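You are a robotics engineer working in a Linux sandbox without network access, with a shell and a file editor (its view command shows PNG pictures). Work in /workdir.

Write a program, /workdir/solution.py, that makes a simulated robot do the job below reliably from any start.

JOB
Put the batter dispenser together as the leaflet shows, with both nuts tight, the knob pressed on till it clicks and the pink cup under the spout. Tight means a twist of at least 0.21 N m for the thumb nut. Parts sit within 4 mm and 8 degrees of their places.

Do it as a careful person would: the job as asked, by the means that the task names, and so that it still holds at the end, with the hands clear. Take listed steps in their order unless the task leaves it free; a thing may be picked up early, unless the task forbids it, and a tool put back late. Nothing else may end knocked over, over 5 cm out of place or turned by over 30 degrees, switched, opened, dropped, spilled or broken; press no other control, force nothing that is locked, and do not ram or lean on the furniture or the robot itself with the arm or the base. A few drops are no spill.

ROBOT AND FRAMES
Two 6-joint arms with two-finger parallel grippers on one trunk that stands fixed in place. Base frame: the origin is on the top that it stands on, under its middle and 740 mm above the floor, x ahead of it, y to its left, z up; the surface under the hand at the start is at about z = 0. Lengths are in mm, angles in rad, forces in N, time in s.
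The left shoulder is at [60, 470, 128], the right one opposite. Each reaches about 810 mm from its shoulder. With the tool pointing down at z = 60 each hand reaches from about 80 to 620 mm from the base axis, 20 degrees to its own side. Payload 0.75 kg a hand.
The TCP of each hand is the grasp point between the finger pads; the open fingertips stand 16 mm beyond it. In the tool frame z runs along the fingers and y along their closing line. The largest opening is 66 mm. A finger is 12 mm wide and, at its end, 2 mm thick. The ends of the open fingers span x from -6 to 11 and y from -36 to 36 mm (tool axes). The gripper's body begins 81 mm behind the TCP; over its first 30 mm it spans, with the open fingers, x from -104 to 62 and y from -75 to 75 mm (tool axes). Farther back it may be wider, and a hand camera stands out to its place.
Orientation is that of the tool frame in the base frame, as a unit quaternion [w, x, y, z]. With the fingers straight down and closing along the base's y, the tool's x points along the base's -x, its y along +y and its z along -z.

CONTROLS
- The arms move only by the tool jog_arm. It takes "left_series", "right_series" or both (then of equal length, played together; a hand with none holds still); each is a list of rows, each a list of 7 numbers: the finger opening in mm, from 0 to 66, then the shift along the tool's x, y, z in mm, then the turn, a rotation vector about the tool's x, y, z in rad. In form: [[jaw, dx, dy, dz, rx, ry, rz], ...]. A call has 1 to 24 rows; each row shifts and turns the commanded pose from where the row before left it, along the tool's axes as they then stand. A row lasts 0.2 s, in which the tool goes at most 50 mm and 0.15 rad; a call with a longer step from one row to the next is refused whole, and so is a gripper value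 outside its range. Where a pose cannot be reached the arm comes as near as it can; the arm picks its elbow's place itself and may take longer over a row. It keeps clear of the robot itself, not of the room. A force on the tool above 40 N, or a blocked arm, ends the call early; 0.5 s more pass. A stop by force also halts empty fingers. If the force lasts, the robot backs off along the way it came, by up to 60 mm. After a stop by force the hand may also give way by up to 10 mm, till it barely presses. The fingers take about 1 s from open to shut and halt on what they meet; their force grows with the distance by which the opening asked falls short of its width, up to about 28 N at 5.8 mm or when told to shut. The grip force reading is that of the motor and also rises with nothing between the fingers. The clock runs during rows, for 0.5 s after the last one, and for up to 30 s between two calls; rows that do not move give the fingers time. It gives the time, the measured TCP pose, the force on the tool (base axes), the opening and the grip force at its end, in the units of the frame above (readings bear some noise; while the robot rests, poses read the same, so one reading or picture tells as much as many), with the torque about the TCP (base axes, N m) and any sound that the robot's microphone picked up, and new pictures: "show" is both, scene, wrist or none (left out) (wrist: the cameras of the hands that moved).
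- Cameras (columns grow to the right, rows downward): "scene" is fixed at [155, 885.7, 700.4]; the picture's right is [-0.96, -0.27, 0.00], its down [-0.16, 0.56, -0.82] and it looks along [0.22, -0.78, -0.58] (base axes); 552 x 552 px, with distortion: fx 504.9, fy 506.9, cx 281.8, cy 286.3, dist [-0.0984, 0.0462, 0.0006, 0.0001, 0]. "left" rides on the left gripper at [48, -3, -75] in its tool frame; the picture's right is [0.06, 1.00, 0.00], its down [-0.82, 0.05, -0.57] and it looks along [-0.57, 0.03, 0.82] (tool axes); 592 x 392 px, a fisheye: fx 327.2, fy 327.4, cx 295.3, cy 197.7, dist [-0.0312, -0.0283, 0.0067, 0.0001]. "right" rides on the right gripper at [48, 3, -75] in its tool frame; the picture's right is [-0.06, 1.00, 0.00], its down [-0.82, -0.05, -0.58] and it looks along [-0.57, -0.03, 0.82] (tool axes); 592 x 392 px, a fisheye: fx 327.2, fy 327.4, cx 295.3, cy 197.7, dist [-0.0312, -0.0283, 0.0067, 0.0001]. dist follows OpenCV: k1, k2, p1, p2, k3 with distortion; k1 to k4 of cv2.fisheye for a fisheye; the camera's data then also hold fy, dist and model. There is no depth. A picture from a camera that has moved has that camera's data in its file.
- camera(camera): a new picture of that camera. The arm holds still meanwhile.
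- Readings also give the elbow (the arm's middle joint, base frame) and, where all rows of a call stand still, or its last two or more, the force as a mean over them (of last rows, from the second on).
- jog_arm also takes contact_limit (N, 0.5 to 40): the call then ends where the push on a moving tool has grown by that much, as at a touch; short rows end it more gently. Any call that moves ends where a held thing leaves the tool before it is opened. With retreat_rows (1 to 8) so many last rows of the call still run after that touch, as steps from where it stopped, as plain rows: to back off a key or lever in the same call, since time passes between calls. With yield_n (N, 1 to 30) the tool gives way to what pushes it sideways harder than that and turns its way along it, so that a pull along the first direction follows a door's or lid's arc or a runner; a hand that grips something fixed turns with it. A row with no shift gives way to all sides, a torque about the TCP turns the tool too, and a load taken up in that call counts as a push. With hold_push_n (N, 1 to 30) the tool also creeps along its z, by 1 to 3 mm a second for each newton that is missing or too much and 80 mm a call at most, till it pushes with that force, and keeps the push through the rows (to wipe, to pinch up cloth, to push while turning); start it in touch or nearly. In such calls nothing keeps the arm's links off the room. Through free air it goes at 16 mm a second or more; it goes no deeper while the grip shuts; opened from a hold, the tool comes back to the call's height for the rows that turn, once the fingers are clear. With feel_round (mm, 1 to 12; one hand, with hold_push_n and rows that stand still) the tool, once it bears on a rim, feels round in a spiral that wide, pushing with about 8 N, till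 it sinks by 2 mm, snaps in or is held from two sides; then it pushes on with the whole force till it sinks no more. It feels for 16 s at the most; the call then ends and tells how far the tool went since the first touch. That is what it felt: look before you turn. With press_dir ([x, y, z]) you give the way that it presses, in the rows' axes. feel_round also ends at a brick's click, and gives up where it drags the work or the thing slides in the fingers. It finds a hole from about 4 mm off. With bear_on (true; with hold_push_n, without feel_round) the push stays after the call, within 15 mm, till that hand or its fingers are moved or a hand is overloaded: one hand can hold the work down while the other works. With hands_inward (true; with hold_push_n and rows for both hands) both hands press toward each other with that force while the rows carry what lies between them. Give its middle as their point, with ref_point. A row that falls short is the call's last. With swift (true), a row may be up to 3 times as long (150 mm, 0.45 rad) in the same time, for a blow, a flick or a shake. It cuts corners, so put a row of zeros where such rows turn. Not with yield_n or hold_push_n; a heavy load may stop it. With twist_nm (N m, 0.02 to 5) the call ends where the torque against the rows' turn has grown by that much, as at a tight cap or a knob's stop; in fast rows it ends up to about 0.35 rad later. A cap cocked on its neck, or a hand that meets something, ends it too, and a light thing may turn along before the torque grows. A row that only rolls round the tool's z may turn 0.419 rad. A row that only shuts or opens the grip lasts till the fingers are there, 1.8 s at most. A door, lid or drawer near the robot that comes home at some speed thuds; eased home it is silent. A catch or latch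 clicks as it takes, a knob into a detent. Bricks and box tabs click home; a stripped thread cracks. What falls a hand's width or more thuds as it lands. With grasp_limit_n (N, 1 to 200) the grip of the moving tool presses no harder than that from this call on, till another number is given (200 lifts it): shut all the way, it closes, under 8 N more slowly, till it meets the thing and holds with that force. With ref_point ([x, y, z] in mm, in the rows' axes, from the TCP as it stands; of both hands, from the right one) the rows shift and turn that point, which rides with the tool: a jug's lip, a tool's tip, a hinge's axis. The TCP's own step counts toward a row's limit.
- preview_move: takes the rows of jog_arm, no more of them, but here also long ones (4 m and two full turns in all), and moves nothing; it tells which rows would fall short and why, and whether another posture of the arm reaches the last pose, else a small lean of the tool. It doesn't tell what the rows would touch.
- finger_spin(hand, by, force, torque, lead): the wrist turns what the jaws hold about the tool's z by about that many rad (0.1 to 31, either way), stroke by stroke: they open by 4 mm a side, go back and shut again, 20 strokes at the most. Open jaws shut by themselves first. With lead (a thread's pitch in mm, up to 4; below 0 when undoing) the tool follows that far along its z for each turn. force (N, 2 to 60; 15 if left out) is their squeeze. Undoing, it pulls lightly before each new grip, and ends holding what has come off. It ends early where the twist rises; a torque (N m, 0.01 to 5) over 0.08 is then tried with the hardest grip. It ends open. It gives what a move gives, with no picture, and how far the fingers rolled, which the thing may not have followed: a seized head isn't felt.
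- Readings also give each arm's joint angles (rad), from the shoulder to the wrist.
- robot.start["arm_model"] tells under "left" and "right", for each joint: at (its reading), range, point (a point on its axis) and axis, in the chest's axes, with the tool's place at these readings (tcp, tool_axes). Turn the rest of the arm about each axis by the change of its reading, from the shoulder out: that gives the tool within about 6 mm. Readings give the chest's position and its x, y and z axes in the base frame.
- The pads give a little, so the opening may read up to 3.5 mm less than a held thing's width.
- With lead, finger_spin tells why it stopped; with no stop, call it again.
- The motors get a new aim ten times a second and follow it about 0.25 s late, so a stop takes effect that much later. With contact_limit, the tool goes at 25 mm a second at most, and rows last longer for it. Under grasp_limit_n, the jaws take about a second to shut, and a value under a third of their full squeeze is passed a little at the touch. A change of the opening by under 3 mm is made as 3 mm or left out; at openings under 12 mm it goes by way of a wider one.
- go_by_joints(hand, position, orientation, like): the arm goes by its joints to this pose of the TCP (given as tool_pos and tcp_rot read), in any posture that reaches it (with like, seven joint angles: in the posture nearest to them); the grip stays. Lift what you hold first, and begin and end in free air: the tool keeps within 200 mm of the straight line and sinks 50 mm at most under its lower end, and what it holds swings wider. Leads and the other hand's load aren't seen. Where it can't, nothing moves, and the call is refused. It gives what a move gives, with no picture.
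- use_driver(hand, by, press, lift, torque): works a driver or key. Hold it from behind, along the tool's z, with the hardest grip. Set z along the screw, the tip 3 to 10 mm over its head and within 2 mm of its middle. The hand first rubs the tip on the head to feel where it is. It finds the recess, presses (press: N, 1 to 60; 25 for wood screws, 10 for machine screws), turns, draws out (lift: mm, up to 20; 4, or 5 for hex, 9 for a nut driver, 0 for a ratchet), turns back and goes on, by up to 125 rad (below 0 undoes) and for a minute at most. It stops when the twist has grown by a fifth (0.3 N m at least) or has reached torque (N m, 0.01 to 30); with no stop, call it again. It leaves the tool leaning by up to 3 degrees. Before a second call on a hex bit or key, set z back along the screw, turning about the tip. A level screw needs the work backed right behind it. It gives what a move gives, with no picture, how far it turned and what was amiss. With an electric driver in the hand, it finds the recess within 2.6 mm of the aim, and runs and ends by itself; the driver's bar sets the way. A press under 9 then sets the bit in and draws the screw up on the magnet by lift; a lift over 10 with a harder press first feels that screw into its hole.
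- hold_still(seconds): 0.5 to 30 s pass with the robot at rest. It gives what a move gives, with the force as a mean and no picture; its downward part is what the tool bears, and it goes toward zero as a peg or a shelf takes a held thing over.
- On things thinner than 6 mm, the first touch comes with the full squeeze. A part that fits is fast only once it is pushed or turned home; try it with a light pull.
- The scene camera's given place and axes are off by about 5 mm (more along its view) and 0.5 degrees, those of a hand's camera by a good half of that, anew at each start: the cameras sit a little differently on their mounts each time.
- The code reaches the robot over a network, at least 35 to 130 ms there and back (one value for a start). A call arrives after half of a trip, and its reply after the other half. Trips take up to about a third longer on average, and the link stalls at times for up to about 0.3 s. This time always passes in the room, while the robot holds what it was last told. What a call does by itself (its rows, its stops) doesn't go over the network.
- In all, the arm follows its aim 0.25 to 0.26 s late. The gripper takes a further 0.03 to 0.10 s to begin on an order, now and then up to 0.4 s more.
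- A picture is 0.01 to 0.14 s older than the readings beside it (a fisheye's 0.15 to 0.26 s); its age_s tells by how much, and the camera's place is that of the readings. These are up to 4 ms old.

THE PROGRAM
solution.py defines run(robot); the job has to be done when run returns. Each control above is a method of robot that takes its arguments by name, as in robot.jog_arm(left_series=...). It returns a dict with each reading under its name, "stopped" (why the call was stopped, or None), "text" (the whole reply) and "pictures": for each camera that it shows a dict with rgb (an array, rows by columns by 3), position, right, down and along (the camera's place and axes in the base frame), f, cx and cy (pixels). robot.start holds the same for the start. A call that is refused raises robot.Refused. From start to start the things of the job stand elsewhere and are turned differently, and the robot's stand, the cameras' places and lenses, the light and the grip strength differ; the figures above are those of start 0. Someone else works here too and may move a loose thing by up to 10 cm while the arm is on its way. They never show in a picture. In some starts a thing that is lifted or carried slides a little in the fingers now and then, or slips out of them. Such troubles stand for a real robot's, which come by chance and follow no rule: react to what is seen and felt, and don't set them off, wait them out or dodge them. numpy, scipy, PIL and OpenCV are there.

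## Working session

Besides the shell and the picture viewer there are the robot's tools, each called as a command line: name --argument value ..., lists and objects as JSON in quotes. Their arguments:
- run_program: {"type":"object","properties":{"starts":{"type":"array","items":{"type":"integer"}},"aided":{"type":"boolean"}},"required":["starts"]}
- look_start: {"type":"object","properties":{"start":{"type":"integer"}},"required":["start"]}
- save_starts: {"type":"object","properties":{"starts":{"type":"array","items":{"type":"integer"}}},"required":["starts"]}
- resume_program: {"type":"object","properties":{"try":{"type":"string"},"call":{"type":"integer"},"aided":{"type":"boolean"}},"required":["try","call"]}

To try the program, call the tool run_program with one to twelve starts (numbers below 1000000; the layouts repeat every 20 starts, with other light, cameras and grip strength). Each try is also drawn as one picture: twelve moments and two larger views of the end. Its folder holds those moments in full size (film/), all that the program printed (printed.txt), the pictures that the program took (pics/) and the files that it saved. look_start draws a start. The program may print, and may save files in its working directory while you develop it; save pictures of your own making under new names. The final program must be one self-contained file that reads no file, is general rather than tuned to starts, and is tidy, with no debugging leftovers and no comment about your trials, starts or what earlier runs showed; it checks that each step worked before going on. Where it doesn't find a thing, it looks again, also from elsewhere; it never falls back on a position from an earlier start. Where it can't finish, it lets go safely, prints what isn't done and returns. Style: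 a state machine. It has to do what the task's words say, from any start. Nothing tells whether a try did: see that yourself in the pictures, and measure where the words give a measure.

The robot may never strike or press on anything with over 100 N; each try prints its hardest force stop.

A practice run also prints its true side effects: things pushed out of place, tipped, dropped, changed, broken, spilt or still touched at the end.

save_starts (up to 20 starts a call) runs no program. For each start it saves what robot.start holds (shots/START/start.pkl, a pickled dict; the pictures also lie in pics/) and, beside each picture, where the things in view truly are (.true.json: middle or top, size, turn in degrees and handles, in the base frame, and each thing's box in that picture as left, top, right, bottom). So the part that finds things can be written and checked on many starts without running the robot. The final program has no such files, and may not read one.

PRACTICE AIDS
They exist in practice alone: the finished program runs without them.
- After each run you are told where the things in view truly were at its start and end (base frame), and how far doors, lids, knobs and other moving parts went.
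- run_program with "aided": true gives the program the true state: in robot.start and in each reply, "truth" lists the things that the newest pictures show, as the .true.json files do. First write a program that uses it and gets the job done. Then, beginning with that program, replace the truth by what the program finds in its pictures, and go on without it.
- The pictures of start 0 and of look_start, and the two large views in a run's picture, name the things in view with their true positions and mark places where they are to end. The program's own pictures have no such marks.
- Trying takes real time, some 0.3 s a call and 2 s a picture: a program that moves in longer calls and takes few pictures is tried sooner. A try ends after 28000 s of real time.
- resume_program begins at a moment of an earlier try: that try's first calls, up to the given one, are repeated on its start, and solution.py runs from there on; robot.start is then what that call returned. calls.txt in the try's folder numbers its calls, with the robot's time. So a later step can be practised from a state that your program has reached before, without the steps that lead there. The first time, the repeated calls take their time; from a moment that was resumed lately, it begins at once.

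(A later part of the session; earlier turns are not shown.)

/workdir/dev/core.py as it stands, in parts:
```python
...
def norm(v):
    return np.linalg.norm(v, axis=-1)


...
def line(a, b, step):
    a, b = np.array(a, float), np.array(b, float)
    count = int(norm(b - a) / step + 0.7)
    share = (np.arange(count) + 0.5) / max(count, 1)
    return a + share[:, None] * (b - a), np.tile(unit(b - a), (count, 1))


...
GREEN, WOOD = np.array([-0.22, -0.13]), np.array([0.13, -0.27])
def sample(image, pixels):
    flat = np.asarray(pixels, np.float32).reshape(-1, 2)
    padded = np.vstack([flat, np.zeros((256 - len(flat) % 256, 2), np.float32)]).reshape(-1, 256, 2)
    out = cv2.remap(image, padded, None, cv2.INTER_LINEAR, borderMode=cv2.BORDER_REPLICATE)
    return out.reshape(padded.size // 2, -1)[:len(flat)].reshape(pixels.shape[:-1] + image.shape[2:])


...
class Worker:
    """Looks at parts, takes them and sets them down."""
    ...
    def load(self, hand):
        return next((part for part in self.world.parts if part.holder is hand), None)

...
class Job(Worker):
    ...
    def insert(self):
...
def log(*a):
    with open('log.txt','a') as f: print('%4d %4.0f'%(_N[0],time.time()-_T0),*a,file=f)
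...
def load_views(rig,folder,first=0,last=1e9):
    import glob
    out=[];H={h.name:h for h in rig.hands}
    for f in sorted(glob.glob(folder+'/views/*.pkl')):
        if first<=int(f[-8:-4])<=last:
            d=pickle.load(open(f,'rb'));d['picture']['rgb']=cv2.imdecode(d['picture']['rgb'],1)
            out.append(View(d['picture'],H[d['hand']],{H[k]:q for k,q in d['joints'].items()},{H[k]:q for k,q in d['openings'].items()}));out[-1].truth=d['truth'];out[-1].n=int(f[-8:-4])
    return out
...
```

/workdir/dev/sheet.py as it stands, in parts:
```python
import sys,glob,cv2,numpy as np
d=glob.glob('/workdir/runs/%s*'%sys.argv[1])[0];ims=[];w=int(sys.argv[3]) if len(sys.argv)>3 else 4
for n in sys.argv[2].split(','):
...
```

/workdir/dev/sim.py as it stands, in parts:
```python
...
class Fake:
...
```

View /workdir/view/b.jpg

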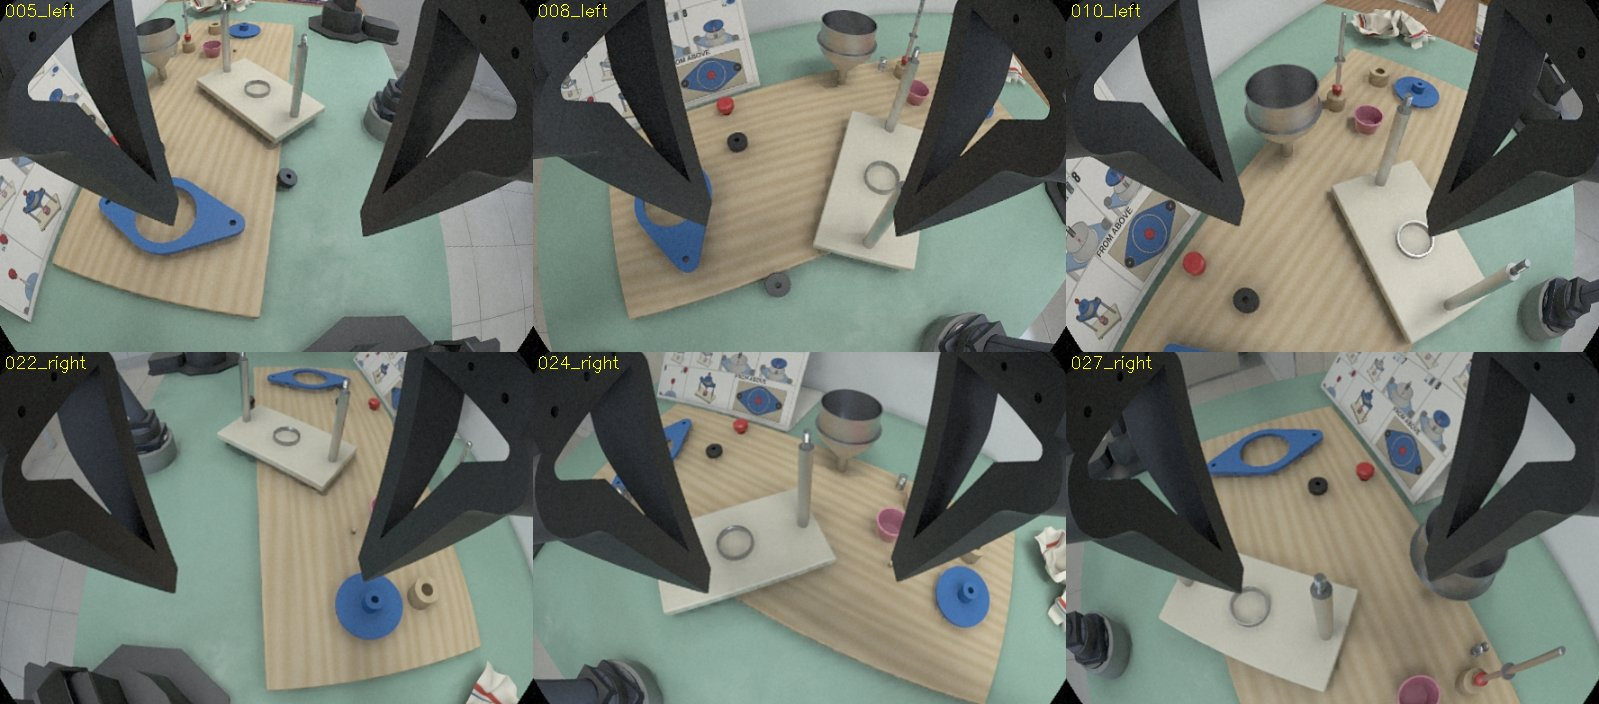

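View /workdir/view/a.jpg

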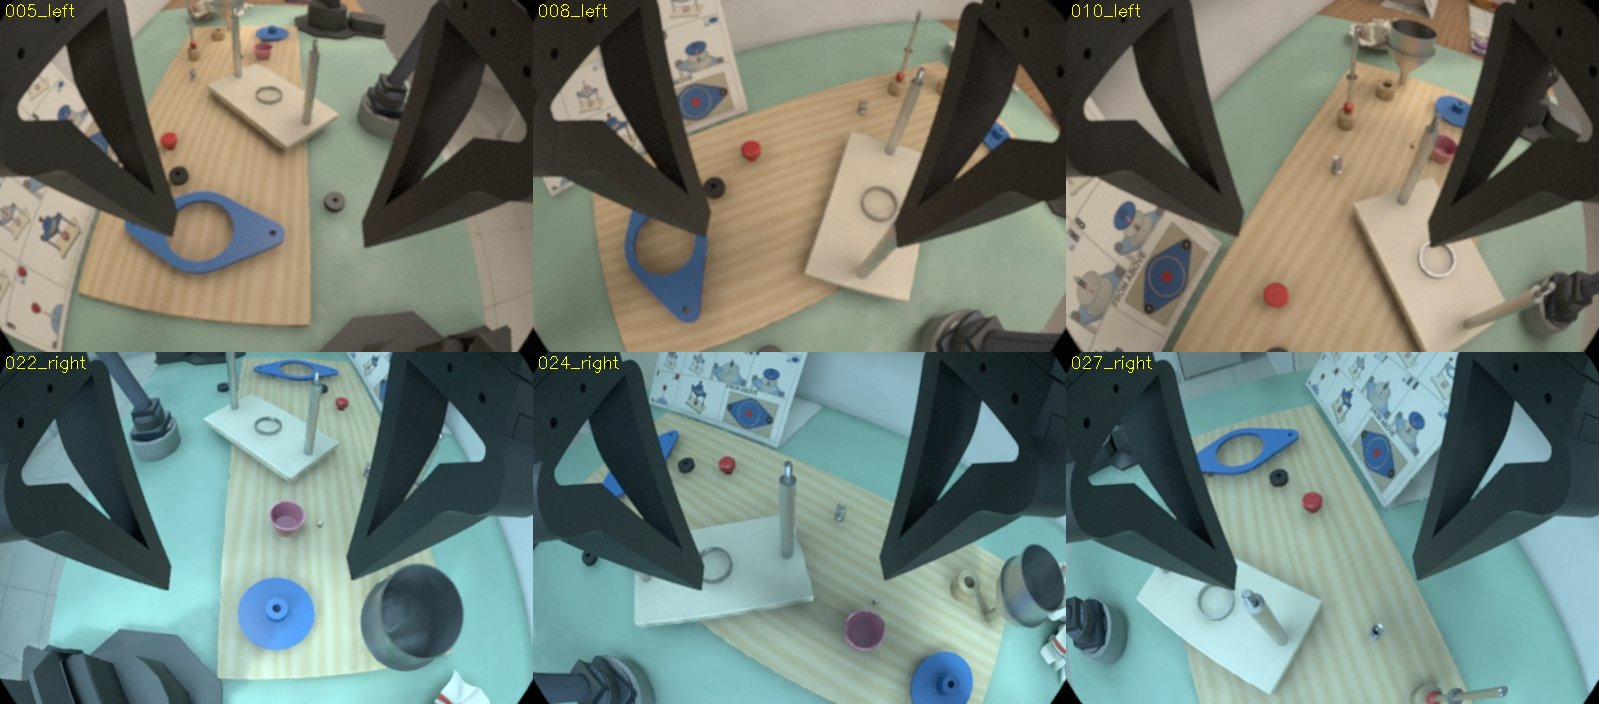

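View /workdir/view/a.jpg

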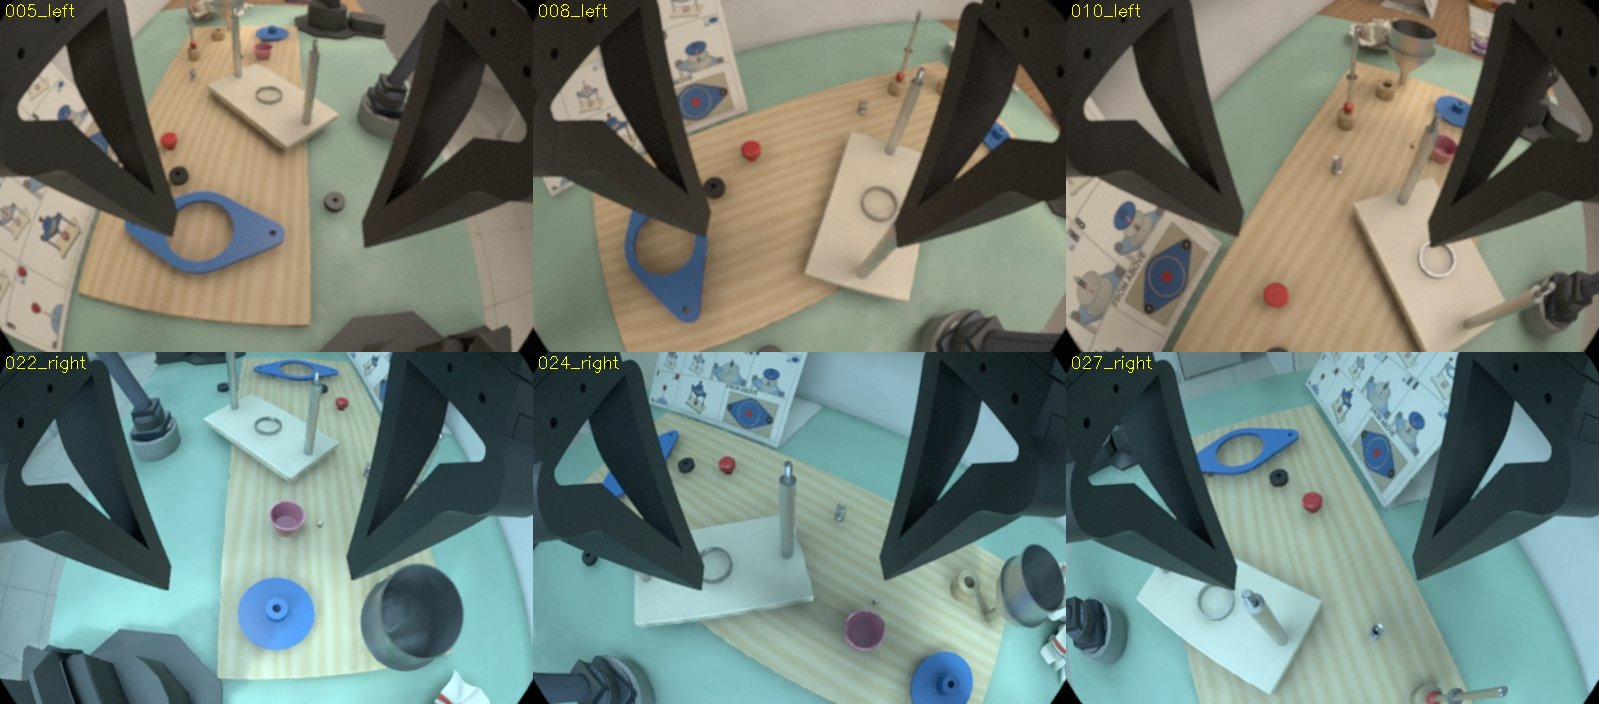

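```bash
cd /workdir; sed -i 's/load_views(w.rig,d,0,12)/load_views(w.rig,d,0,30)[:12]/' /tmp/b1.py; sed -i 's/print(v.owner.name,colour_cast/print(v.owner.name,100*colour_cast/' /tmp/b1.py; OMP_NUM_THREADS=1 python3 /tmp/b1.py 048_start1055; cat dev/debug.py | head -90
```

```text
   board [321.8 -19.4  -0. ] [-0.   0.   0.6] deg (np.float64(0.443606923506421), 3582)
left [ 8. -7.] (np.float64(0.6208651399491094), 393) near 0.67 strong 0.89 [ 8.6 13.6 20.3]
left [ 9. -8.] (np.float64(0.6509090909090909), 275) near 0.72 strong 0.84 [ 7.3 10.  15.1]
left [ 8. -8.] (np.float64(0.6738544474393531), 371) near 0.71 strong 0.90 [ 8.3 12.4 18.2]
left [ 8. -8.] (np.float64(0.5748792270531401), 207) near 0.69 strong 0.75 [ 4.4 12.7 16.6]
left [ 7. -8.] (np.float64(0.6834532374100719), 139) near 0.85 strong 0.74 [ 2.1 14.2 20. ]
left [ 8. -7.] (np.float64(0.6986301369863014), 365) near 0.74 strong 0.93 [ 9.9 13.9 22.3]
right [3. 0.] (np.float64(0.2972972972972973), 370) near 0.42 strong 0.72 [ 2.8  5.1 15.5]
right [ 3. -1.] (np.float64(0.1717557251908397), 262) near 0.41 strong 0.46 [0.8 2.7 5. ]
right [ 3. -1.] (np.float64(0.21305841924398625), 291) near 0.40 strong 0.51 [0.8 3.1 6.3]
right [ 3. -1.] (np.float64(0.1371841155234657), 277) near 0.38 strong 0.41 [1.2 2.1 5.1]
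right [2. 0.] (np.float64(0.24489795918367346), 245) near 0.38 strong 0.58 [ 1.3  4.  11.4]
right [2. 0.] (np.float64(0.34108527131782945), 387) near 0.42 strong 0.76 [ 3.2  5.2 16.2]
import os,pickle,time
np.set_printoptions(precision=1,suppress=True,linewidth=200)
_T0=time.time();_N=[0]
def log(*a):
    with open('log.txt','a') as f: print('%4d %4.0f'%(_N[0],time.time()-_T0),*a,file=f)
def describe(p): return '%s %s deg'%(p[:3,3],turn_of(p[:3,:3])/DEG)
_K=[0]
def debug_views(w,views,parts):
    ims=[]
    for v in views:
        p=parts[0];at=p.pose_at(v.joints);c=place(at,p.middle);s=float(np.clip(norm(v.eye-c)/327*400/(2.3*p.reach+25),0.8,3))
        im=cv2.resize((255*(v.rgb[...,::-1]/255.)**0.65).astype(np.uint8),None,fx=s,fy=s,interpolation=cv2.INTER_CUBIC)
        for q in parts:
            P,uv,n=w.world.visible(v,q)
            if len(P):
                r,g=v.edges(uv,n,1);ok=(abs(r)<0.9)&(g>3)
                for u,o in zip((uv+.5)*s-.5,ok): cv2.circle(im,tuple(int(x) for x in np.round(u*16)),14,(0,255,0) if o else (0,0,255),-1,cv2.LINE_AA,4)
        x,y=np.clip(v.project(c),0,[592,392])*s;pad=cv2.copyMakeBorder(im,200,200,200,200,0);o=pad[int(y):int(y)+400,int(x):int(x)+400]
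        o=np.ascontiguousarray(o[::-1,::-1]);cv2.putText(o,'%d %s %s'%(_N[0],p.name,getattr(v.owner,'name','scene')),(4,16),0,0.55,(0,255,255),1);ims.append(o)
    os.makedirs('dbg',exist_ok=True)
    for o in ims[:4]: cv2.imwrite('dbg/%03d_%04d.jpg'%(_K[0],_N[0]),o);_K[0]+=1
class Spy:
    """counts calls, keeps the newest truth, logs odd texts"""
    def __init__(s,robot): s.robot=robot;s.start=robot.start;s.Refused=robot.Refused;s.truth=robot.start.get('truth')
    def __getattr__(s,name):
        if name.startswith('__'): raise AttributeError(name)
        f=getattr(s.robot,name)
        def call(**kw):
            _N[0]+=1;r=s.last=f(**kw)
            if r.get('truth'): s.truth=r['truth']
            extra=[l for l in r['text'].split('\n') if not l.startswith(('time_s','left_','right_','chest','truth')) and l.strip() and 'joints allow' not in l]
            if name!='camera' and (extra or r.get('stopped')): log('  <%s>'%name,r.get('stopped'),' | '.join(extra)[:500])
            return r
        return call
def truth_line(w,*names):
    T=getattr(w.rig.robot,'truth',None) or []
    for t in T:
        if any(n in t['name'].split()[-1] for n in names): log('   TRUTH',t['name'],t.get('centre'),t.get('yaw'),t.get('tilt'),t.get('foot_top_z'))

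_pic=Rig.picture
def _picture(s,hand):
    s.robot.last=None;v=_pic(s,hand)
    os.makedirs('views',exist_ok=True);r=s.robot.last;p=dict(r['pictures'][hand.name]);p['rgb']=cv2.imencode('.png',np.asarray(p['rgb']))[1]
    pickle.dump(dict(picture=p,hand=hand.name,joints={h.name:q for h,q in v.joints.items()},openings={h.name:q for h,q in v.openings.items()},truth=r.get('truth')),open('views/%04d.pkl'%_N[0],'wb'))
    return v
Rig.picture=_picture
def load_views(rig,folder,first=0,last=1e9):
    import glob
    out=[];H={h.name:h for h in rig.hands}
    for f in sorted(glob.glob(folder+'/views/*.pkl')):
        if first<=int(f[-8:-4])<=last:
            d=pickle.load(open(f,'rb'));d['picture']['rgb']=cv2.imdecode(d['picture']['rgb'],1)
            out.append(View(d['picture'],H[d['hand']],{H[k]:q for k,q in d['joints'].items()},{H[k]:q for k,q in d['openings'].items()}));out[-1].truth=d['truth'];out[-1].n=int(f[-8:-4])
    return out
def dev_run(robot,stop_at=None,patch=None):
    """runs the state machine, saving the job before each state; /workdir/dev/resume.txt names a saved one"""
    spy=Spy(robot);f='/workdir/dev/resume.txt'
    if robot.start['time_s']>1:
        job,name,_N[0]=load_job(open(f).read().strip());job.rig.robot=spy;state=getattr(job,name)
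        for p in job.stock+[job.board]:
            q=Part(p.name);p.grip,p.solids,p.skin=q.grip,q.solids,q.skin;p.held_solids=getattr(p,"held_solids",q.solids)
        fix_job(job)
    else: job=Job(spy);state=job.survey
    os.makedirs('states',exist_ok=True)
    while state:
        job.rig.robot=None;pickle.dump((job,state.__name__,_N[0]),open('states/%04d_%s.pkl'%(_N[0],state.__name__),'wb'));job.rig.robot=spy
        log('STATE',state.__name__,job.step and job.step.label)
        if stop_at and stop_at(job,state.__name__): break
        state=job.advance(state) if hasattr(job,'advance') else state()
    return job
_move=Rig.move
TRACE=[False]
def _mv(s,paths,stride=35.0,free=True):
    b={h:(h.joints,h.command,h.slack()) for h in paths}
    _move(s,paths,stride,free)
    for h,p in paths.items():
        if TRACE[0] and travel(p[-1],b[h][0])<25:
            log('       want',(p[-1]-b[h][0])*1e3,'cmd',(h.command-b[h][1])*1e3,'got',(h.joints-b[h][0])*1e3,'slack',b[h][2]*1e3,'play',h.friction(h.joints)[1][:3]*1e3)
Rig.move=_mv
def dev_load(robot): return dev_run(robot,lambda j,s:True)

class _U(pickle.Unpickler):
    def find_class(s,m,n):
        if n=='Step': return _OldStep
        return super().find_class(m,n)
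class _OldStep(tuple):
    def __new__(c,*a): return tuple.__new__(c,a)
def load_job(f): return _U(open(f,'rb')).load()
def fix_job(job):
    new=lambda s:[t for t in STEPS if t.name==s[1] and np.sign(t.seat[0])==np.sign(s[5][0])][0]
```

```bash
cd /workdir; cat > /tmp/b2.py <<'EOF'
import sys;sys.path.insert(0,'/workdir/dev')
import os;os.chdir('/workdir/dev')
from sim import *
def hist(v):
    logs = np.log(cv2.GaussianBlur(v.rgb.astype(np.float32), (0, 0), 0.8) + 4)
    hues = logs[..., ::2] - logs[..., 1:2]
    level = logs.max(2) - np.percentile(logs.max(2)[v.free > 0], 70)
    h=hues[(level > -0.6) & (v.free > 0)]
    return np.histogram2d(h[:, 1], h[:, 0], 201, [(-1.005, 1.005)] * 2)[0]
ims=[]
for run in sys.argv[1:]:
    w=Worker(Fake(0));V=load_views(w.rig,'/workdir/runs/'+run,0,35)[:12]
    for nm in ('left','right'):
        c=sum(hist(v) for v in V if v.owner.name==nm)
        c=np.sqrt(cv2.GaussianBlur(c.astype(np.float32),(0,0),1));im=cv2.applyColorMap((255*c/c.max()).astype(np.uint8),cv2.COLORMAP_INFERNO)
        im=cv2.resize(im[25:150,25:150],None,fx=3,fy=3);cv2.line(im,(225,0),(225,375),(90,90,90));cv2.line(im,(0,225),(375,225),(90,90,90))
        cv2.putText(im,run[-4:]+nm,(4,16),0,0.55,(0,255,255),1);ims.append(im)
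cv2.imwrite('/workdir/view/a.jpg',np.vstack([np.hstack(ims[i:i+4]) for i in range(0,len(ims),4)]))
EOF
OMP_NUM_THREADS=1 python3 /tmp/b2.py 048_start1055 048_start1038 048_start1081 048_start1042 048_start1063 048_start1014 048_start1004 048_start1010
```

```text
(no output)
```

View /workdir/view/a.jpg

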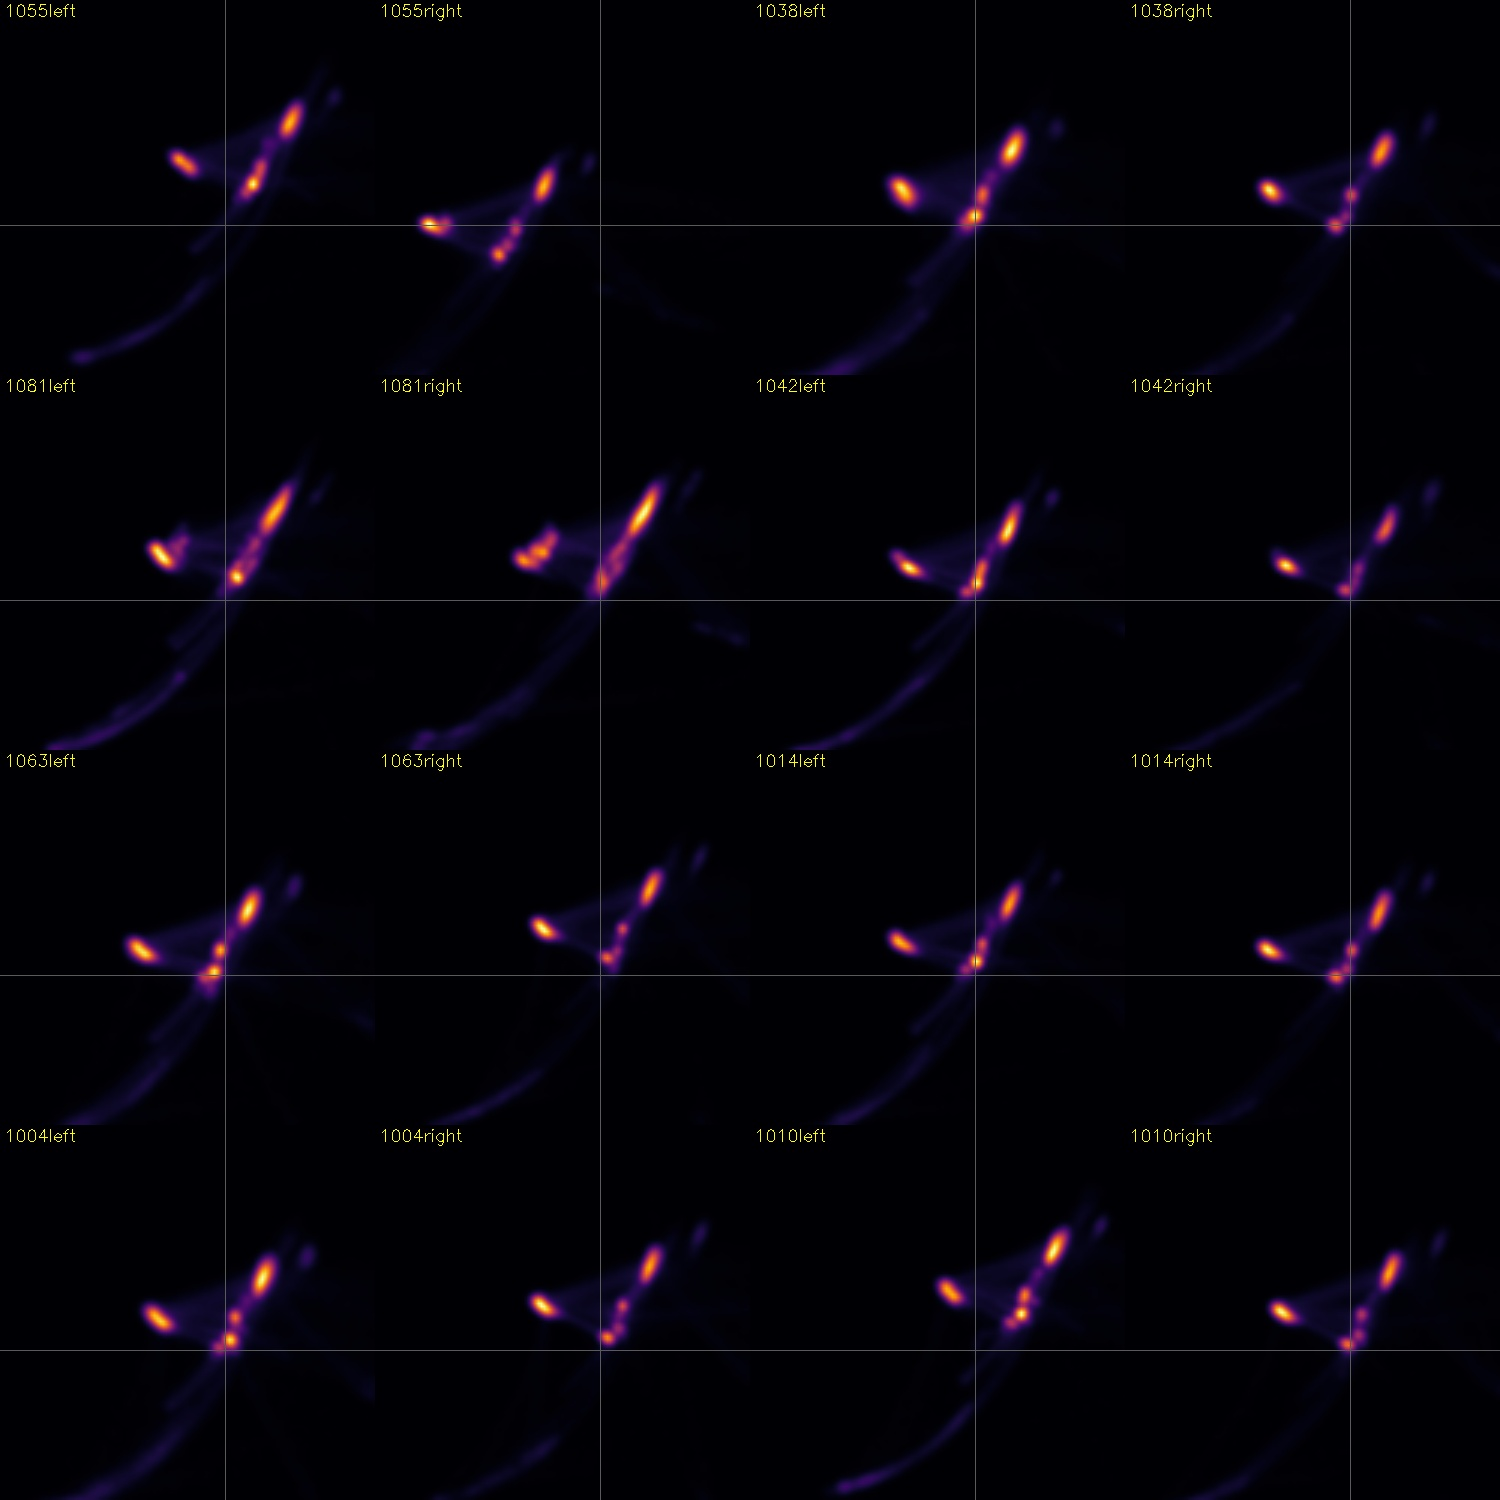

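```bash
cd /workdir; ls shots | wc -l; cat > /tmp/b3.py <<'EOF'
import sys;sys.path.insert(0,'/workdir/dev')
import os;os.chdir('/workdir/dev')
from sim import *
casts = np.array(list(itertools.product(np.arange(-0.6, 0.6, 0.01), np.arange(-0.6, 0.6, 0.01))))
def cast(rgb):
    logs = np.log(cv2.GaussianBlur(rgb.astype(np.float32), (0, 0), 0.8) + 4)
    hues = logs[..., ::2] - logs[..., 1:2]
    level = logs.max(2) - np.percentile(logs.max(2), 80)
    h=hues[(level > -0.6)]
    c=np.histogram2d(h[:, 1], h[:, 0], 201, [(-1.005, 1.005)] * 2)[0]
    c=np.sqrt(cv2.GaussianBlur(c.astype(np.float32), (0, 0), 2.5))
    m=np.prod([sample(c,100*(hue+casts+1)) for hue in (GREEN,WOOD)],0)
    return casts[m.argmax()],np.percentile(rgb.max(2),80),(rgb.max(2)>250).mean()
out=[]
for d in sorted(glob.glob('/workdir/shots/*')):
    if not os.path.exists(d+'/start.pkl'): continue
    s=pickle.load(open(d+'/start.pkl','rb'))
    for nm in ('left','right'):
        c,l,sat=cast(np.asarray(s['pictures'][nm]['rgb']));out.append((d.split('/')[-1],nm,c,l,sat))
out.sort(key=lambda o:-norm(o[2]))
for o in out[:22]: print(o[0],o[1],np.round(100*o[2]),o[3],round(o[4],2))
C=np.array([o[2] for o in out]);print(len(C),100*C.mean(0),100*C.std(0))
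print('levels',[(o[0],o[1][0],o[3]) for o in sorted(out,key=lambda o:o[3])[:6]],[(o[0],o[1][0],o[3],round(o[4],2)) for o in sorted(out,key=lambda o:-o[3])[:6]])
EOF
OMP_NUM_THREADS=1 python3 /tmp/b3.py
```

```text
120
1055 right [-33.  13.] 177.0 0.0
1066 right [ 15. -11.] 187.0 0.0
1010 left [13. -8.] 200.0 0.0
1088 right [  9. -11.] 199.0 0.0
19 right [12. -7.] 172.0 0.0
1019 left [11. -8.] 186.0 0.0
1018 left [10. -9.] 202.0 0.01
1095 right [-10.   9.] 160.0 0.0
1072 left [  6. -12.] 191.0 0.03
1060 left [  8. -10.] 189.0 0.0
1006 right [  7. -10.] 164.0 0.0
1055 left [ 8. -9.] 153.0 0.0
1061 left [ 8. -9.] 171.0 0.0
1009 left [  1. -12.] 188.0 0.0
1006 left [  6. -10.] 162.0 0.0
0 left [ 9. -7.] 190.0 0.06
1009 right [10. -5.] 190.0 0.01
1056 left [10. -5.] 181.0 0.0
12 right [ 9. -6.] 180.0 0.0
1065 left [-10.   4.] 158.0 0.0
1089 right [ 8. -7.] 194.0 0.01
1030 right [ 7. -7.] 151.0 0.0
240 [ 1.7 -2.1] [4.4 4.1]
levels [('1025', 'l', np.float64(130.0)), ('1063', 'l', np.float64(138.0)), ('1014', 'l', np.float64(139.0)), ('1014', 'r', np.float64(142.0)), ('1022', 'l', np.float64(143.0)), ('1016', 'l', np.float64(144.0))] [('1008', 'r', np.float64(244.0), np.float64(0.13)), ('1042', 'l', np.float64(223.0), np.float64(0.07)), ('1007', 'l', np.float64(219.0), np.float64(0.04)), ('1081', 'r', np.float64(218.0), np.float64(0.09)), ('1045', 'r', np.float64(217.0), np.float64(0.02)), ('1057', 'l', np.float64(214.0), np.float64(0.02))]
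```

```bash
cd /workdir; cat > /tmp/b4.py <<'EOF'
import sys;sys.path.insert(0,'/workdir/dev')
import os;os.chdir('/workdir/dev')
from sim import *
exec(open('/tmp/b3.py').read().split('out=[]')[0])
for run in sys.argv[1:]:
    for nm in ('left','right'):
        fs=sorted(glob.glob('/workdir/runs/%s/pics/*_%s.png'%(run,nm)),key=lambda f:int(os.path.basename(f).split('_')[0]))
        C=np.array([np.r_[100*c,l] for f in fs[::max(len(fs)//30,1)] for c,l,s in [cast(cv2.imread(f)[...,::-1])]])
        print(run,nm,len(fs),' '.join('%d,%d/%d'%tuple(np.round(c)) for c in C))
EOF
OMP_NUM_THREADS=1 python3 /tmp/b4.py 048_start1055 048_start1010 048_start1081
```

```text
048_start1055 left 42 8,-9/153 8,-8/155 9,-8/150 8,-8/154 8,-9/164 7,-8/158 8,-8/175 9,-8/148 8,-8/172 8,-9/165 8,-8/166 8,-8/166 8,-7/153 9,-8/139 8,-8/174 8,-9/151 7,-8/178 8,-7/178 8,-8/163 8,-8/164 8,-8/160 8,-9/155 7,-8/159 8,-8/173 9,-7/149 9,-8/156 8,-8/182 8,-9/163 8,-8/166 8,-8/164 8,-8/149 8,-8/165 8,-8/162 8,-9/157 7,-8/170 8,-8/165 8,-8/147 9,-8/161 8,-8/164 8,-9/144 8,-8/159 8,-8/159
048_start1055 right 42 -33,13/177 -32,13/192 -33,13/160 -33,13/169 -33,13/173 -34,13/169 -33,13/175 -32,13/158 -33,13/173 -33,13/183 -33,13/177 -33,13/183 -33,14/171 -33,13/163 -34,13/157 -33,13/168 -34,13/165 -33,13/172 -32,13/182 -33,13/168 -33,13/179 -33,13/192 -34,13/169 -33,13/184 -32,14/190 -32,13/175 -33,13/160 -33,13/190 -33,13/176 -33,13/161 -32,13/187 -33,13/170 -34,13/160 -33,13/180 -34,13/172 -33,13/165 -32,13/170 -32,13/168 -33,13/174 -33,13/181 -34,13/178 -33,13/172
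048_start1010 left 136 13,-8/200 13,-8/192 12,-7/180 12,-7/202 13,-7/169 13,-7/184 13,-7/166 13,-9/157 13,-6/164 13,-6/164 13,-7/187 14,-6/166 13,-7/149 13,-7/156 13,-7/146 13,-7/140 13,-7/170 13,-7/143 12,-8/185 13,-7/177 13,-7/154 13,-7/168 13,-7/176 13,-7/144 13,-7/166 14,-7/152 14,-7/148 13,-7/164 13,-7/185 13,-7/145 13,-7/146 12,-7/149 13,-8/182 13,-7/166
048_start1010 right 137 -1,0/159 -1,0/170 0,0/153 0,0/173 0,1/155 -1,0/162 0,0/147 0,1/148 0,1/149 0,0/145 -1,1/117 0,0/159 0,1/150 0,1/158 0,1/156 0,1/147 -1,-1/115 0,0/154 -2,1/139 0,1/132 -1,-1/133 -1,-1/133 0,0/116 0,0/130 0,-1/128 0,-1/125 0,1/146 -1,0/166 -1,-1/148 -9,23/110 -9,22/122 -1,-1/163 -1,0/124 0,0/124 0,0/135
048_start1081 left 94 2,-3/195 3,-1/189 2,-2/162 8,-7/199 7,-6/198 6,-4/200 4,-5/164 1,-3/157 4,-3/186 2,1/161 1,-2/141 1,-2/125 5,-4/142 4,-4/167 5,-6/150 3,-1/165 3,-1/171 1,-2/151 3,-1/172 1,-2/140 1,-4/150 2,-2/152 5,-4/162 1,-1/147 3,-3/137 3,-2/153 3,-2/160 6,-3/182 3,-3/131 2,-2/156 4,-4/166 5,-4/174
048_start1081 right 103 2,-4/218 -1,-2/174 0,-1/210 1,-3/172 1,-3/194 2,-4/162 -1,-2/165 -1,-1/175 0,-1/176 2,-3/193 1,-4/208 1,-2/161 -2,-1/146 -2,-1/153 1,-4/167 1,-4/162 1,-2/160 1,-4/166 1,-2/177 1,-4/170 1,-2/160 3,-4/191 1,-4/151 -3,-1/119 1,-2/195 2,-5/194 -2,-2/130 1,-3/164 -2,-1/156 -2,-2/142 -2,-1/140 -2,-2/175 -2,-2/150 -2,-1/155 1,-2/164
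```

save_starts --starts '[1100,1101,1102,1103,1104,1105,1106,1107,1108,1109,1110,1111,1112,1113,1114,1115,1116,1117,1118,1119]'

```text
shots/1100: start.pkl, pics/000_scene.true.json, pics/000_right.true.json, pics/000_left.true.json
shots/1101: start.pkl, pics/000_scene.true.json, pics/000_right.true.json, pics/000_left.true.json
shots/1102: start.pkl, pics/000_scene.true.json, pics/000_right.true.json, pics/000_left.true.json
shots/1103: start.pkl, pics/000_scene.true.json, pics/000_right.true.json, pics/000_left.true.json
shots/1104: start.pkl, pics/000_scene.true.json, pics/000_right.true.json, pics/000_left.true.json
shots/1105: start.pkl, pics/000_scene.true.json, pics/000_right.true.json, pics/000_left.true.json
shots/1106: start.pkl, pics/000_scene.true.json, pics/000_right.true.json, pics/000_left.true.json
shots/1107: start.pkl, pics/000_scene.true.json, pics/000_right.true.json, pics/000_left.true.json
shots/1108: start.pkl, pics/000_scene.true.json, pics/000_right.true.json, pics/000_left.true.json
shots/1109: start.pkl, pics/000_scene.true.json, pics/000_right.true.json, pics/000_left.true.json
shots/1110: start.pkl, pics/000_scene.true.json, pics/000_right.true.json, pics/000_left.true.json
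shots/1111: start.pkl, pics/000_scene.true.json, pics/000_right.true.json, pics/000_left.true.json
shots/1112: start.pkl, pics/000_scene.true.json, pics/000_right.true.json, pics/000_left.true.json
shots/1113: start.pkl, pics/000_scene.true.json, pics/000_right.true.json, pics/000_left.true.json
shots/1114: start.pkl, pics/000_scene.true.json, pics/000_right.true.json, pics/000_left.true.json
shots/1115: start.pkl, pics/000_scene.true.json, pics/000_right.true.json, pics/000_left.true.json
shots/1116: start.pkl, pics/000_scene.true.json, pics/000_right.true.json, pics/000_left.true.json
shots/1117: start.pkl, pics/000_scene.true.json, pics/000_right.true.json, pics/000_left.true.json
shots/1118: start.pkl, pics/000_scene.true.json, pics/000_right.true.json, pics/000_left.true.json
shots/1119: start.pkl, pics/000_scene.true.json, pics/000_right.true.json, pics/000_left.true.json
```

save_starts --starts '[1120,1121,1122,1123,1124,1125,1126,1127,1128,1129,1130,1131,1132,1133,1134,1135,1136,1137,1138,1139]'

```text
shots/1120: start.pkl, pics/000_scene.true.json, pics/000_right.true.json, pics/000_left.true.json
shots/1121: start.pkl, pics/000_scene.true.json, pics/000_right.true.json, pics/000_left.true.json
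shots/1122: start.pkl, pics/000_scene.true.json, pics/000_right.true.json, pics/000_left.true.json
shots/1123: start.pkl, pics/000_scene.true.json, pics/000_right.true.json, pics/000_left.true.json
shots/1124: start.pkl, pics/000_scene.true.json, pics/000_right.true.json, pics/000_left.true.json
shots/1125: start.pkl, pics/000_scene.true.json, pics/000_right.true.json, pics/000_left.true.json
shots/1126: start.pkl, pics/000_scene.true.json, pics/000_right.true.json, pics/000_left.true.json
shots/1127: start.pkl, pics/000_scene.true.json, pics/000_right.true.json, pics/000_left.true.json
shots/1128: start.pkl, pics/000_scene.true.json, pics/000_right.true.json, pics/000_left.true.json
shots/1129: start.pkl, pics/000_scene.true.json, pics/000_right.true.json, pics/000_left.true.json
shots/1130: start.pkl, pics/000_scene.true.json, pics/000_right.true.json, pics/000_left.true.json
shots/1131: start.pkl, pics/000_scene.true.json, pics/000_right.true.json, pics/000_left.true.json
shots/1132: start.pkl, pics/000_scene.true.json, pics/000_right.true.json, pics/000_left.true.json
shots/1133: start.pkl, pics/000_scene.true.json, pics/000_right.true.json, pics/000_left.true.json
shots/1134: start.pkl, pics/000_scene.true.json, pics/000_right.true.json, pics/000_left.true.json
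shots/1135: start.pkl, pics/000_scene.true.json, pics/000_right.true.json, pics/000_left.true.json
shots/1136: start.pkl, pics/000_scene.true.json, pics/000_right.true.json, pics/000_left.true.json
shots/1137: start.pkl, pics/000_scene.true.json, pics/000_right.true.json, pics/000_left.true.json
shots/1138: start.pkl, pics/000_scene.true.json, pics/000_right.true.json, pics/000_left.true.json
shots/1139: start.pkl, pics/000_scene.true.json, pics/000_right.true.json, pics/000_left.true.json
```

save_starts --starts '[1140,1141,1142,1143,1144,1145,1146,1147,1148,1149,1150,1151,1152,1153,1154,1155,1156,1157,1158,1159]'

```text
shots/1140: start.pkl, pics/000_scene.true.json, pics/000_right.true.json, pics/000_left.true.json
shots/1141: start.pkl, pics/000_scene.true.json, pics/000_right.true.json, pics/000_left.true.json
shots/1142: start.pkl, pics/000_scene.true.json, pics/000_right.true.json, pics/000_left.true.json
shots/1143: start.pkl, pics/000_scene.true.json, pics/000_right.true.json, pics/000_left.true.json
shots/1144: start.pkl, pics/000_scene.true.json, pics/000_right.true.json, pics/000_left.true.json
shots/1145: start.pkl, pics/000_scene.true.json, pics/000_right.true.json, pics/000_left.true.json
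shots/1146: start.pkl, pics/000_scene.true.json, pics/000_right.true.json, pics/000_left.true.json
shots/1147: start.pkl, pics/000_scene.true.json, pics/000_right.true.json, pics/000_left.true.json
shots/1148: start.pkl, pics/000_scene.true.json, pics/000_right.true.json, pics/000_left.true.json
shots/1149: start.pkl, pics/000_scene.true.json, pics/000_right.true.json, pics/000_left.true.json
shots/1150: start.pkl, pics/000_scene.true.json, pics/000_right.true.json, pics/000_left.true.json
shots/1151: start.pkl, pics/000_scene.true.json, pics/000_right.true.json, pics/000_left.true.json
shots/1152: start.pkl, pics/000_scene.true.json, pics/000_right.true.json, pics/000_left.true.json
shots/1153: start.pkl, pics/000_scene.true.json, pics/000_right.true.json, pics/000_left.true.json
shots/1154: start.pkl, pics/000_scene.true.json, pics/000_right.true.json, pics/000_left.true.json
shots/1155: start.pkl, pics/000_scene.true.json, pics/000_right.true.json, pics/000_left.true.json
shots/1156: start.pkl, pics/000_scene.true.json, pics/000_right.true.json, pics/000_left.true.json
shots/1157: start.pkl, pics/000_scene.true.json, pics/000_right.true.json, pics/000_left.true.json
shots/1158: start.pkl, pics/000_scene.true.json, pics/000_right.true.json, pics/000_left.true.json
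shots/1159: start.pkl, pics/000_scene.true.json, pics/000_right.true.json, pics/000_left.true.json
```

save_starts --starts '[1160,1161,1162,1163,1164,1165,1166,1167,1168,1169,1170,1171,1172,1173,1174,1175,1176,1177,1178,1179]'

```text
shots/1160: start.pkl, pics/000_scene.true.json, pics/000_right.true.json, pics/000_left.true.json
shots/1161: start.pkl, pics/000_scene.true.json, pics/000_right.true.json, pics/000_left.true.json
shots/1162: start.pkl, pics/000_scene.true.json, pics/000_right.true.json, pics/000_left.true.json
shots/1163: start.pkl, pics/000_scene.true.json, pics/000_right.true.json, pics/000_left.true.json
shots/1164: start.pkl, pics/000_scene.true.json, pics/000_right.true.json, pics/000_left.true.json
shots/1165: start.pkl, pics/000_scene.true.json, pics/000_right.true.json, pics/000_left.true.json
shots/1166: start.pkl, pics/000_scene.true.json, pics/000_right.true.json, pics/000_left.true.json
shots/1167: start.pkl, pics/000_scene.true.json, pics/000_right.true.json, pics/000_left.true.json
shots/1168: start.pkl, pics/000_scene.true.json, pics/000_right.true.json, pics/000_left.true.json
shots/1169: start.pkl, pics/000_scene.true.json, pics/000_right.true.json, pics/000_left.true.json
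shots/1170: start.pkl, pics/000_scene.true.json, pics/000_right.true.json, pics/000_left.true.json
shots/1171: start.pkl, pics/000_scene.true.json, pics/000_right.true.json, pics/000_left.true.json
shots/1172: start.pkl, pics/000_scene.true.json, pics/000_right.true.json, pics/000_left.true.json
shots/1173: start.pkl, pics/000_scene.true.json, pics/000_right.true.json, pics/000_left.true.json
shots/1174: start.pkl, pics/000_scene.true.json, pics/000_right.true.json, pics/000_left.true.json
shots/1175: start.pkl, pics/000_scene.true.json, pics/000_right.true.json, pics/000_left.true.json
shots/1176: start.pkl, pics/000_scene.true.json, pics/000_right.true.json, pics/000_left.true.json
shots/1177: start.pkl, pics/000_scene.true.json, pics/000_right.true.json, pics/000_left.true.json
shots/1178: start.pkl, pics/000_scene.true.json, pics/000_right.true.json, pics/000_left.true.json
shots/1179: start.pkl, pics/000_scene.true.json, pics/000_right.true.json, pics/000_left.true.json
```

save_starts --starts '[1180,1181,1182,1183,1184,1185,1186,1187,1188,1189,1190,1191,1192,1193,1194,1195,1196,1197,1198,1199]'

```text
shots/1180: start.pkl, pics/000_scene.true.json, pics/000_right.true.json, pics/000_left.true.json
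shots/1181: start.pkl, pics/000_scene.true.json, pics/000_right.true.json, pics/000_left.true.json
shots/1182: start.pkl, pics/000_scene.true.json, pics/000_right.true.json, pics/000_left.true.json
shots/1183: start.pkl, pics/000_scene.true.json, pics/000_right.true.json, pics/000_left.true.json
shots/1184: start.pkl, pics/000_scene.true.json, pics/000_right.true.json, pics/000_left.true.json
shots/1185: start.pkl, pics/000_scene.true.json, pics/000_right.true.json, pics/000_left.true.json
shots/1186: start.pkl, pics/000_scene.true.json, pics/000_right.true.json, pics/000_left.true.json
shots/1187: start.pkl, pics/000_scene.true.json, pics/000_right.true.json, pics/000_left.true.json
shots/1188: start.pkl, pics/000_scene.true.json, pics/000_right.true.json, pics/000_left.true.json
shots/1189: start.pkl, pics/000_scene.true.json, pics/000_right.true.json, pics/000_left.true.json
shots/1190: start.pkl, pics/000_scene.true.json, pics/000_right.true.json, pics/000_left.true.json
shots/1191: start.pkl, pics/000_scene.true.json, pics/000_right.true.json, pics/000_left.true.json
shots/1192: start.pkl, pics/000_scene.true.json, pics/000_right.true.json, pics/000_left.true.json
shots/1193: start.pkl, pics/000_scene.true.json, pics/000_right.true.json, pics/000_left.true.json
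shots/1194: start.pkl, pics/000_scene.true.json, pics/000_right.true.json, pics/000_left.true.json
shots/1195: start.pkl, pics/000_scene.true.json, pics/000_right.true.json, pics/000_left.true.json
shots/1196: start.pkl, pics/000_scene.true.json, pics/000_right.true.json, pics/000_left.true.json
shots/1197: start.pkl, pics/000_scene.true.json, pics/000_right.true.json, pics/000_left.true.json
shots/1198: start.pkl, pics/000_scene.true.json, pics/000_right.true.json, pics/000_left.true.json
shots/1199: start.pkl, pics/000_scene.true.json, pics/000_right.true.json, pics/000_left.true.json
```

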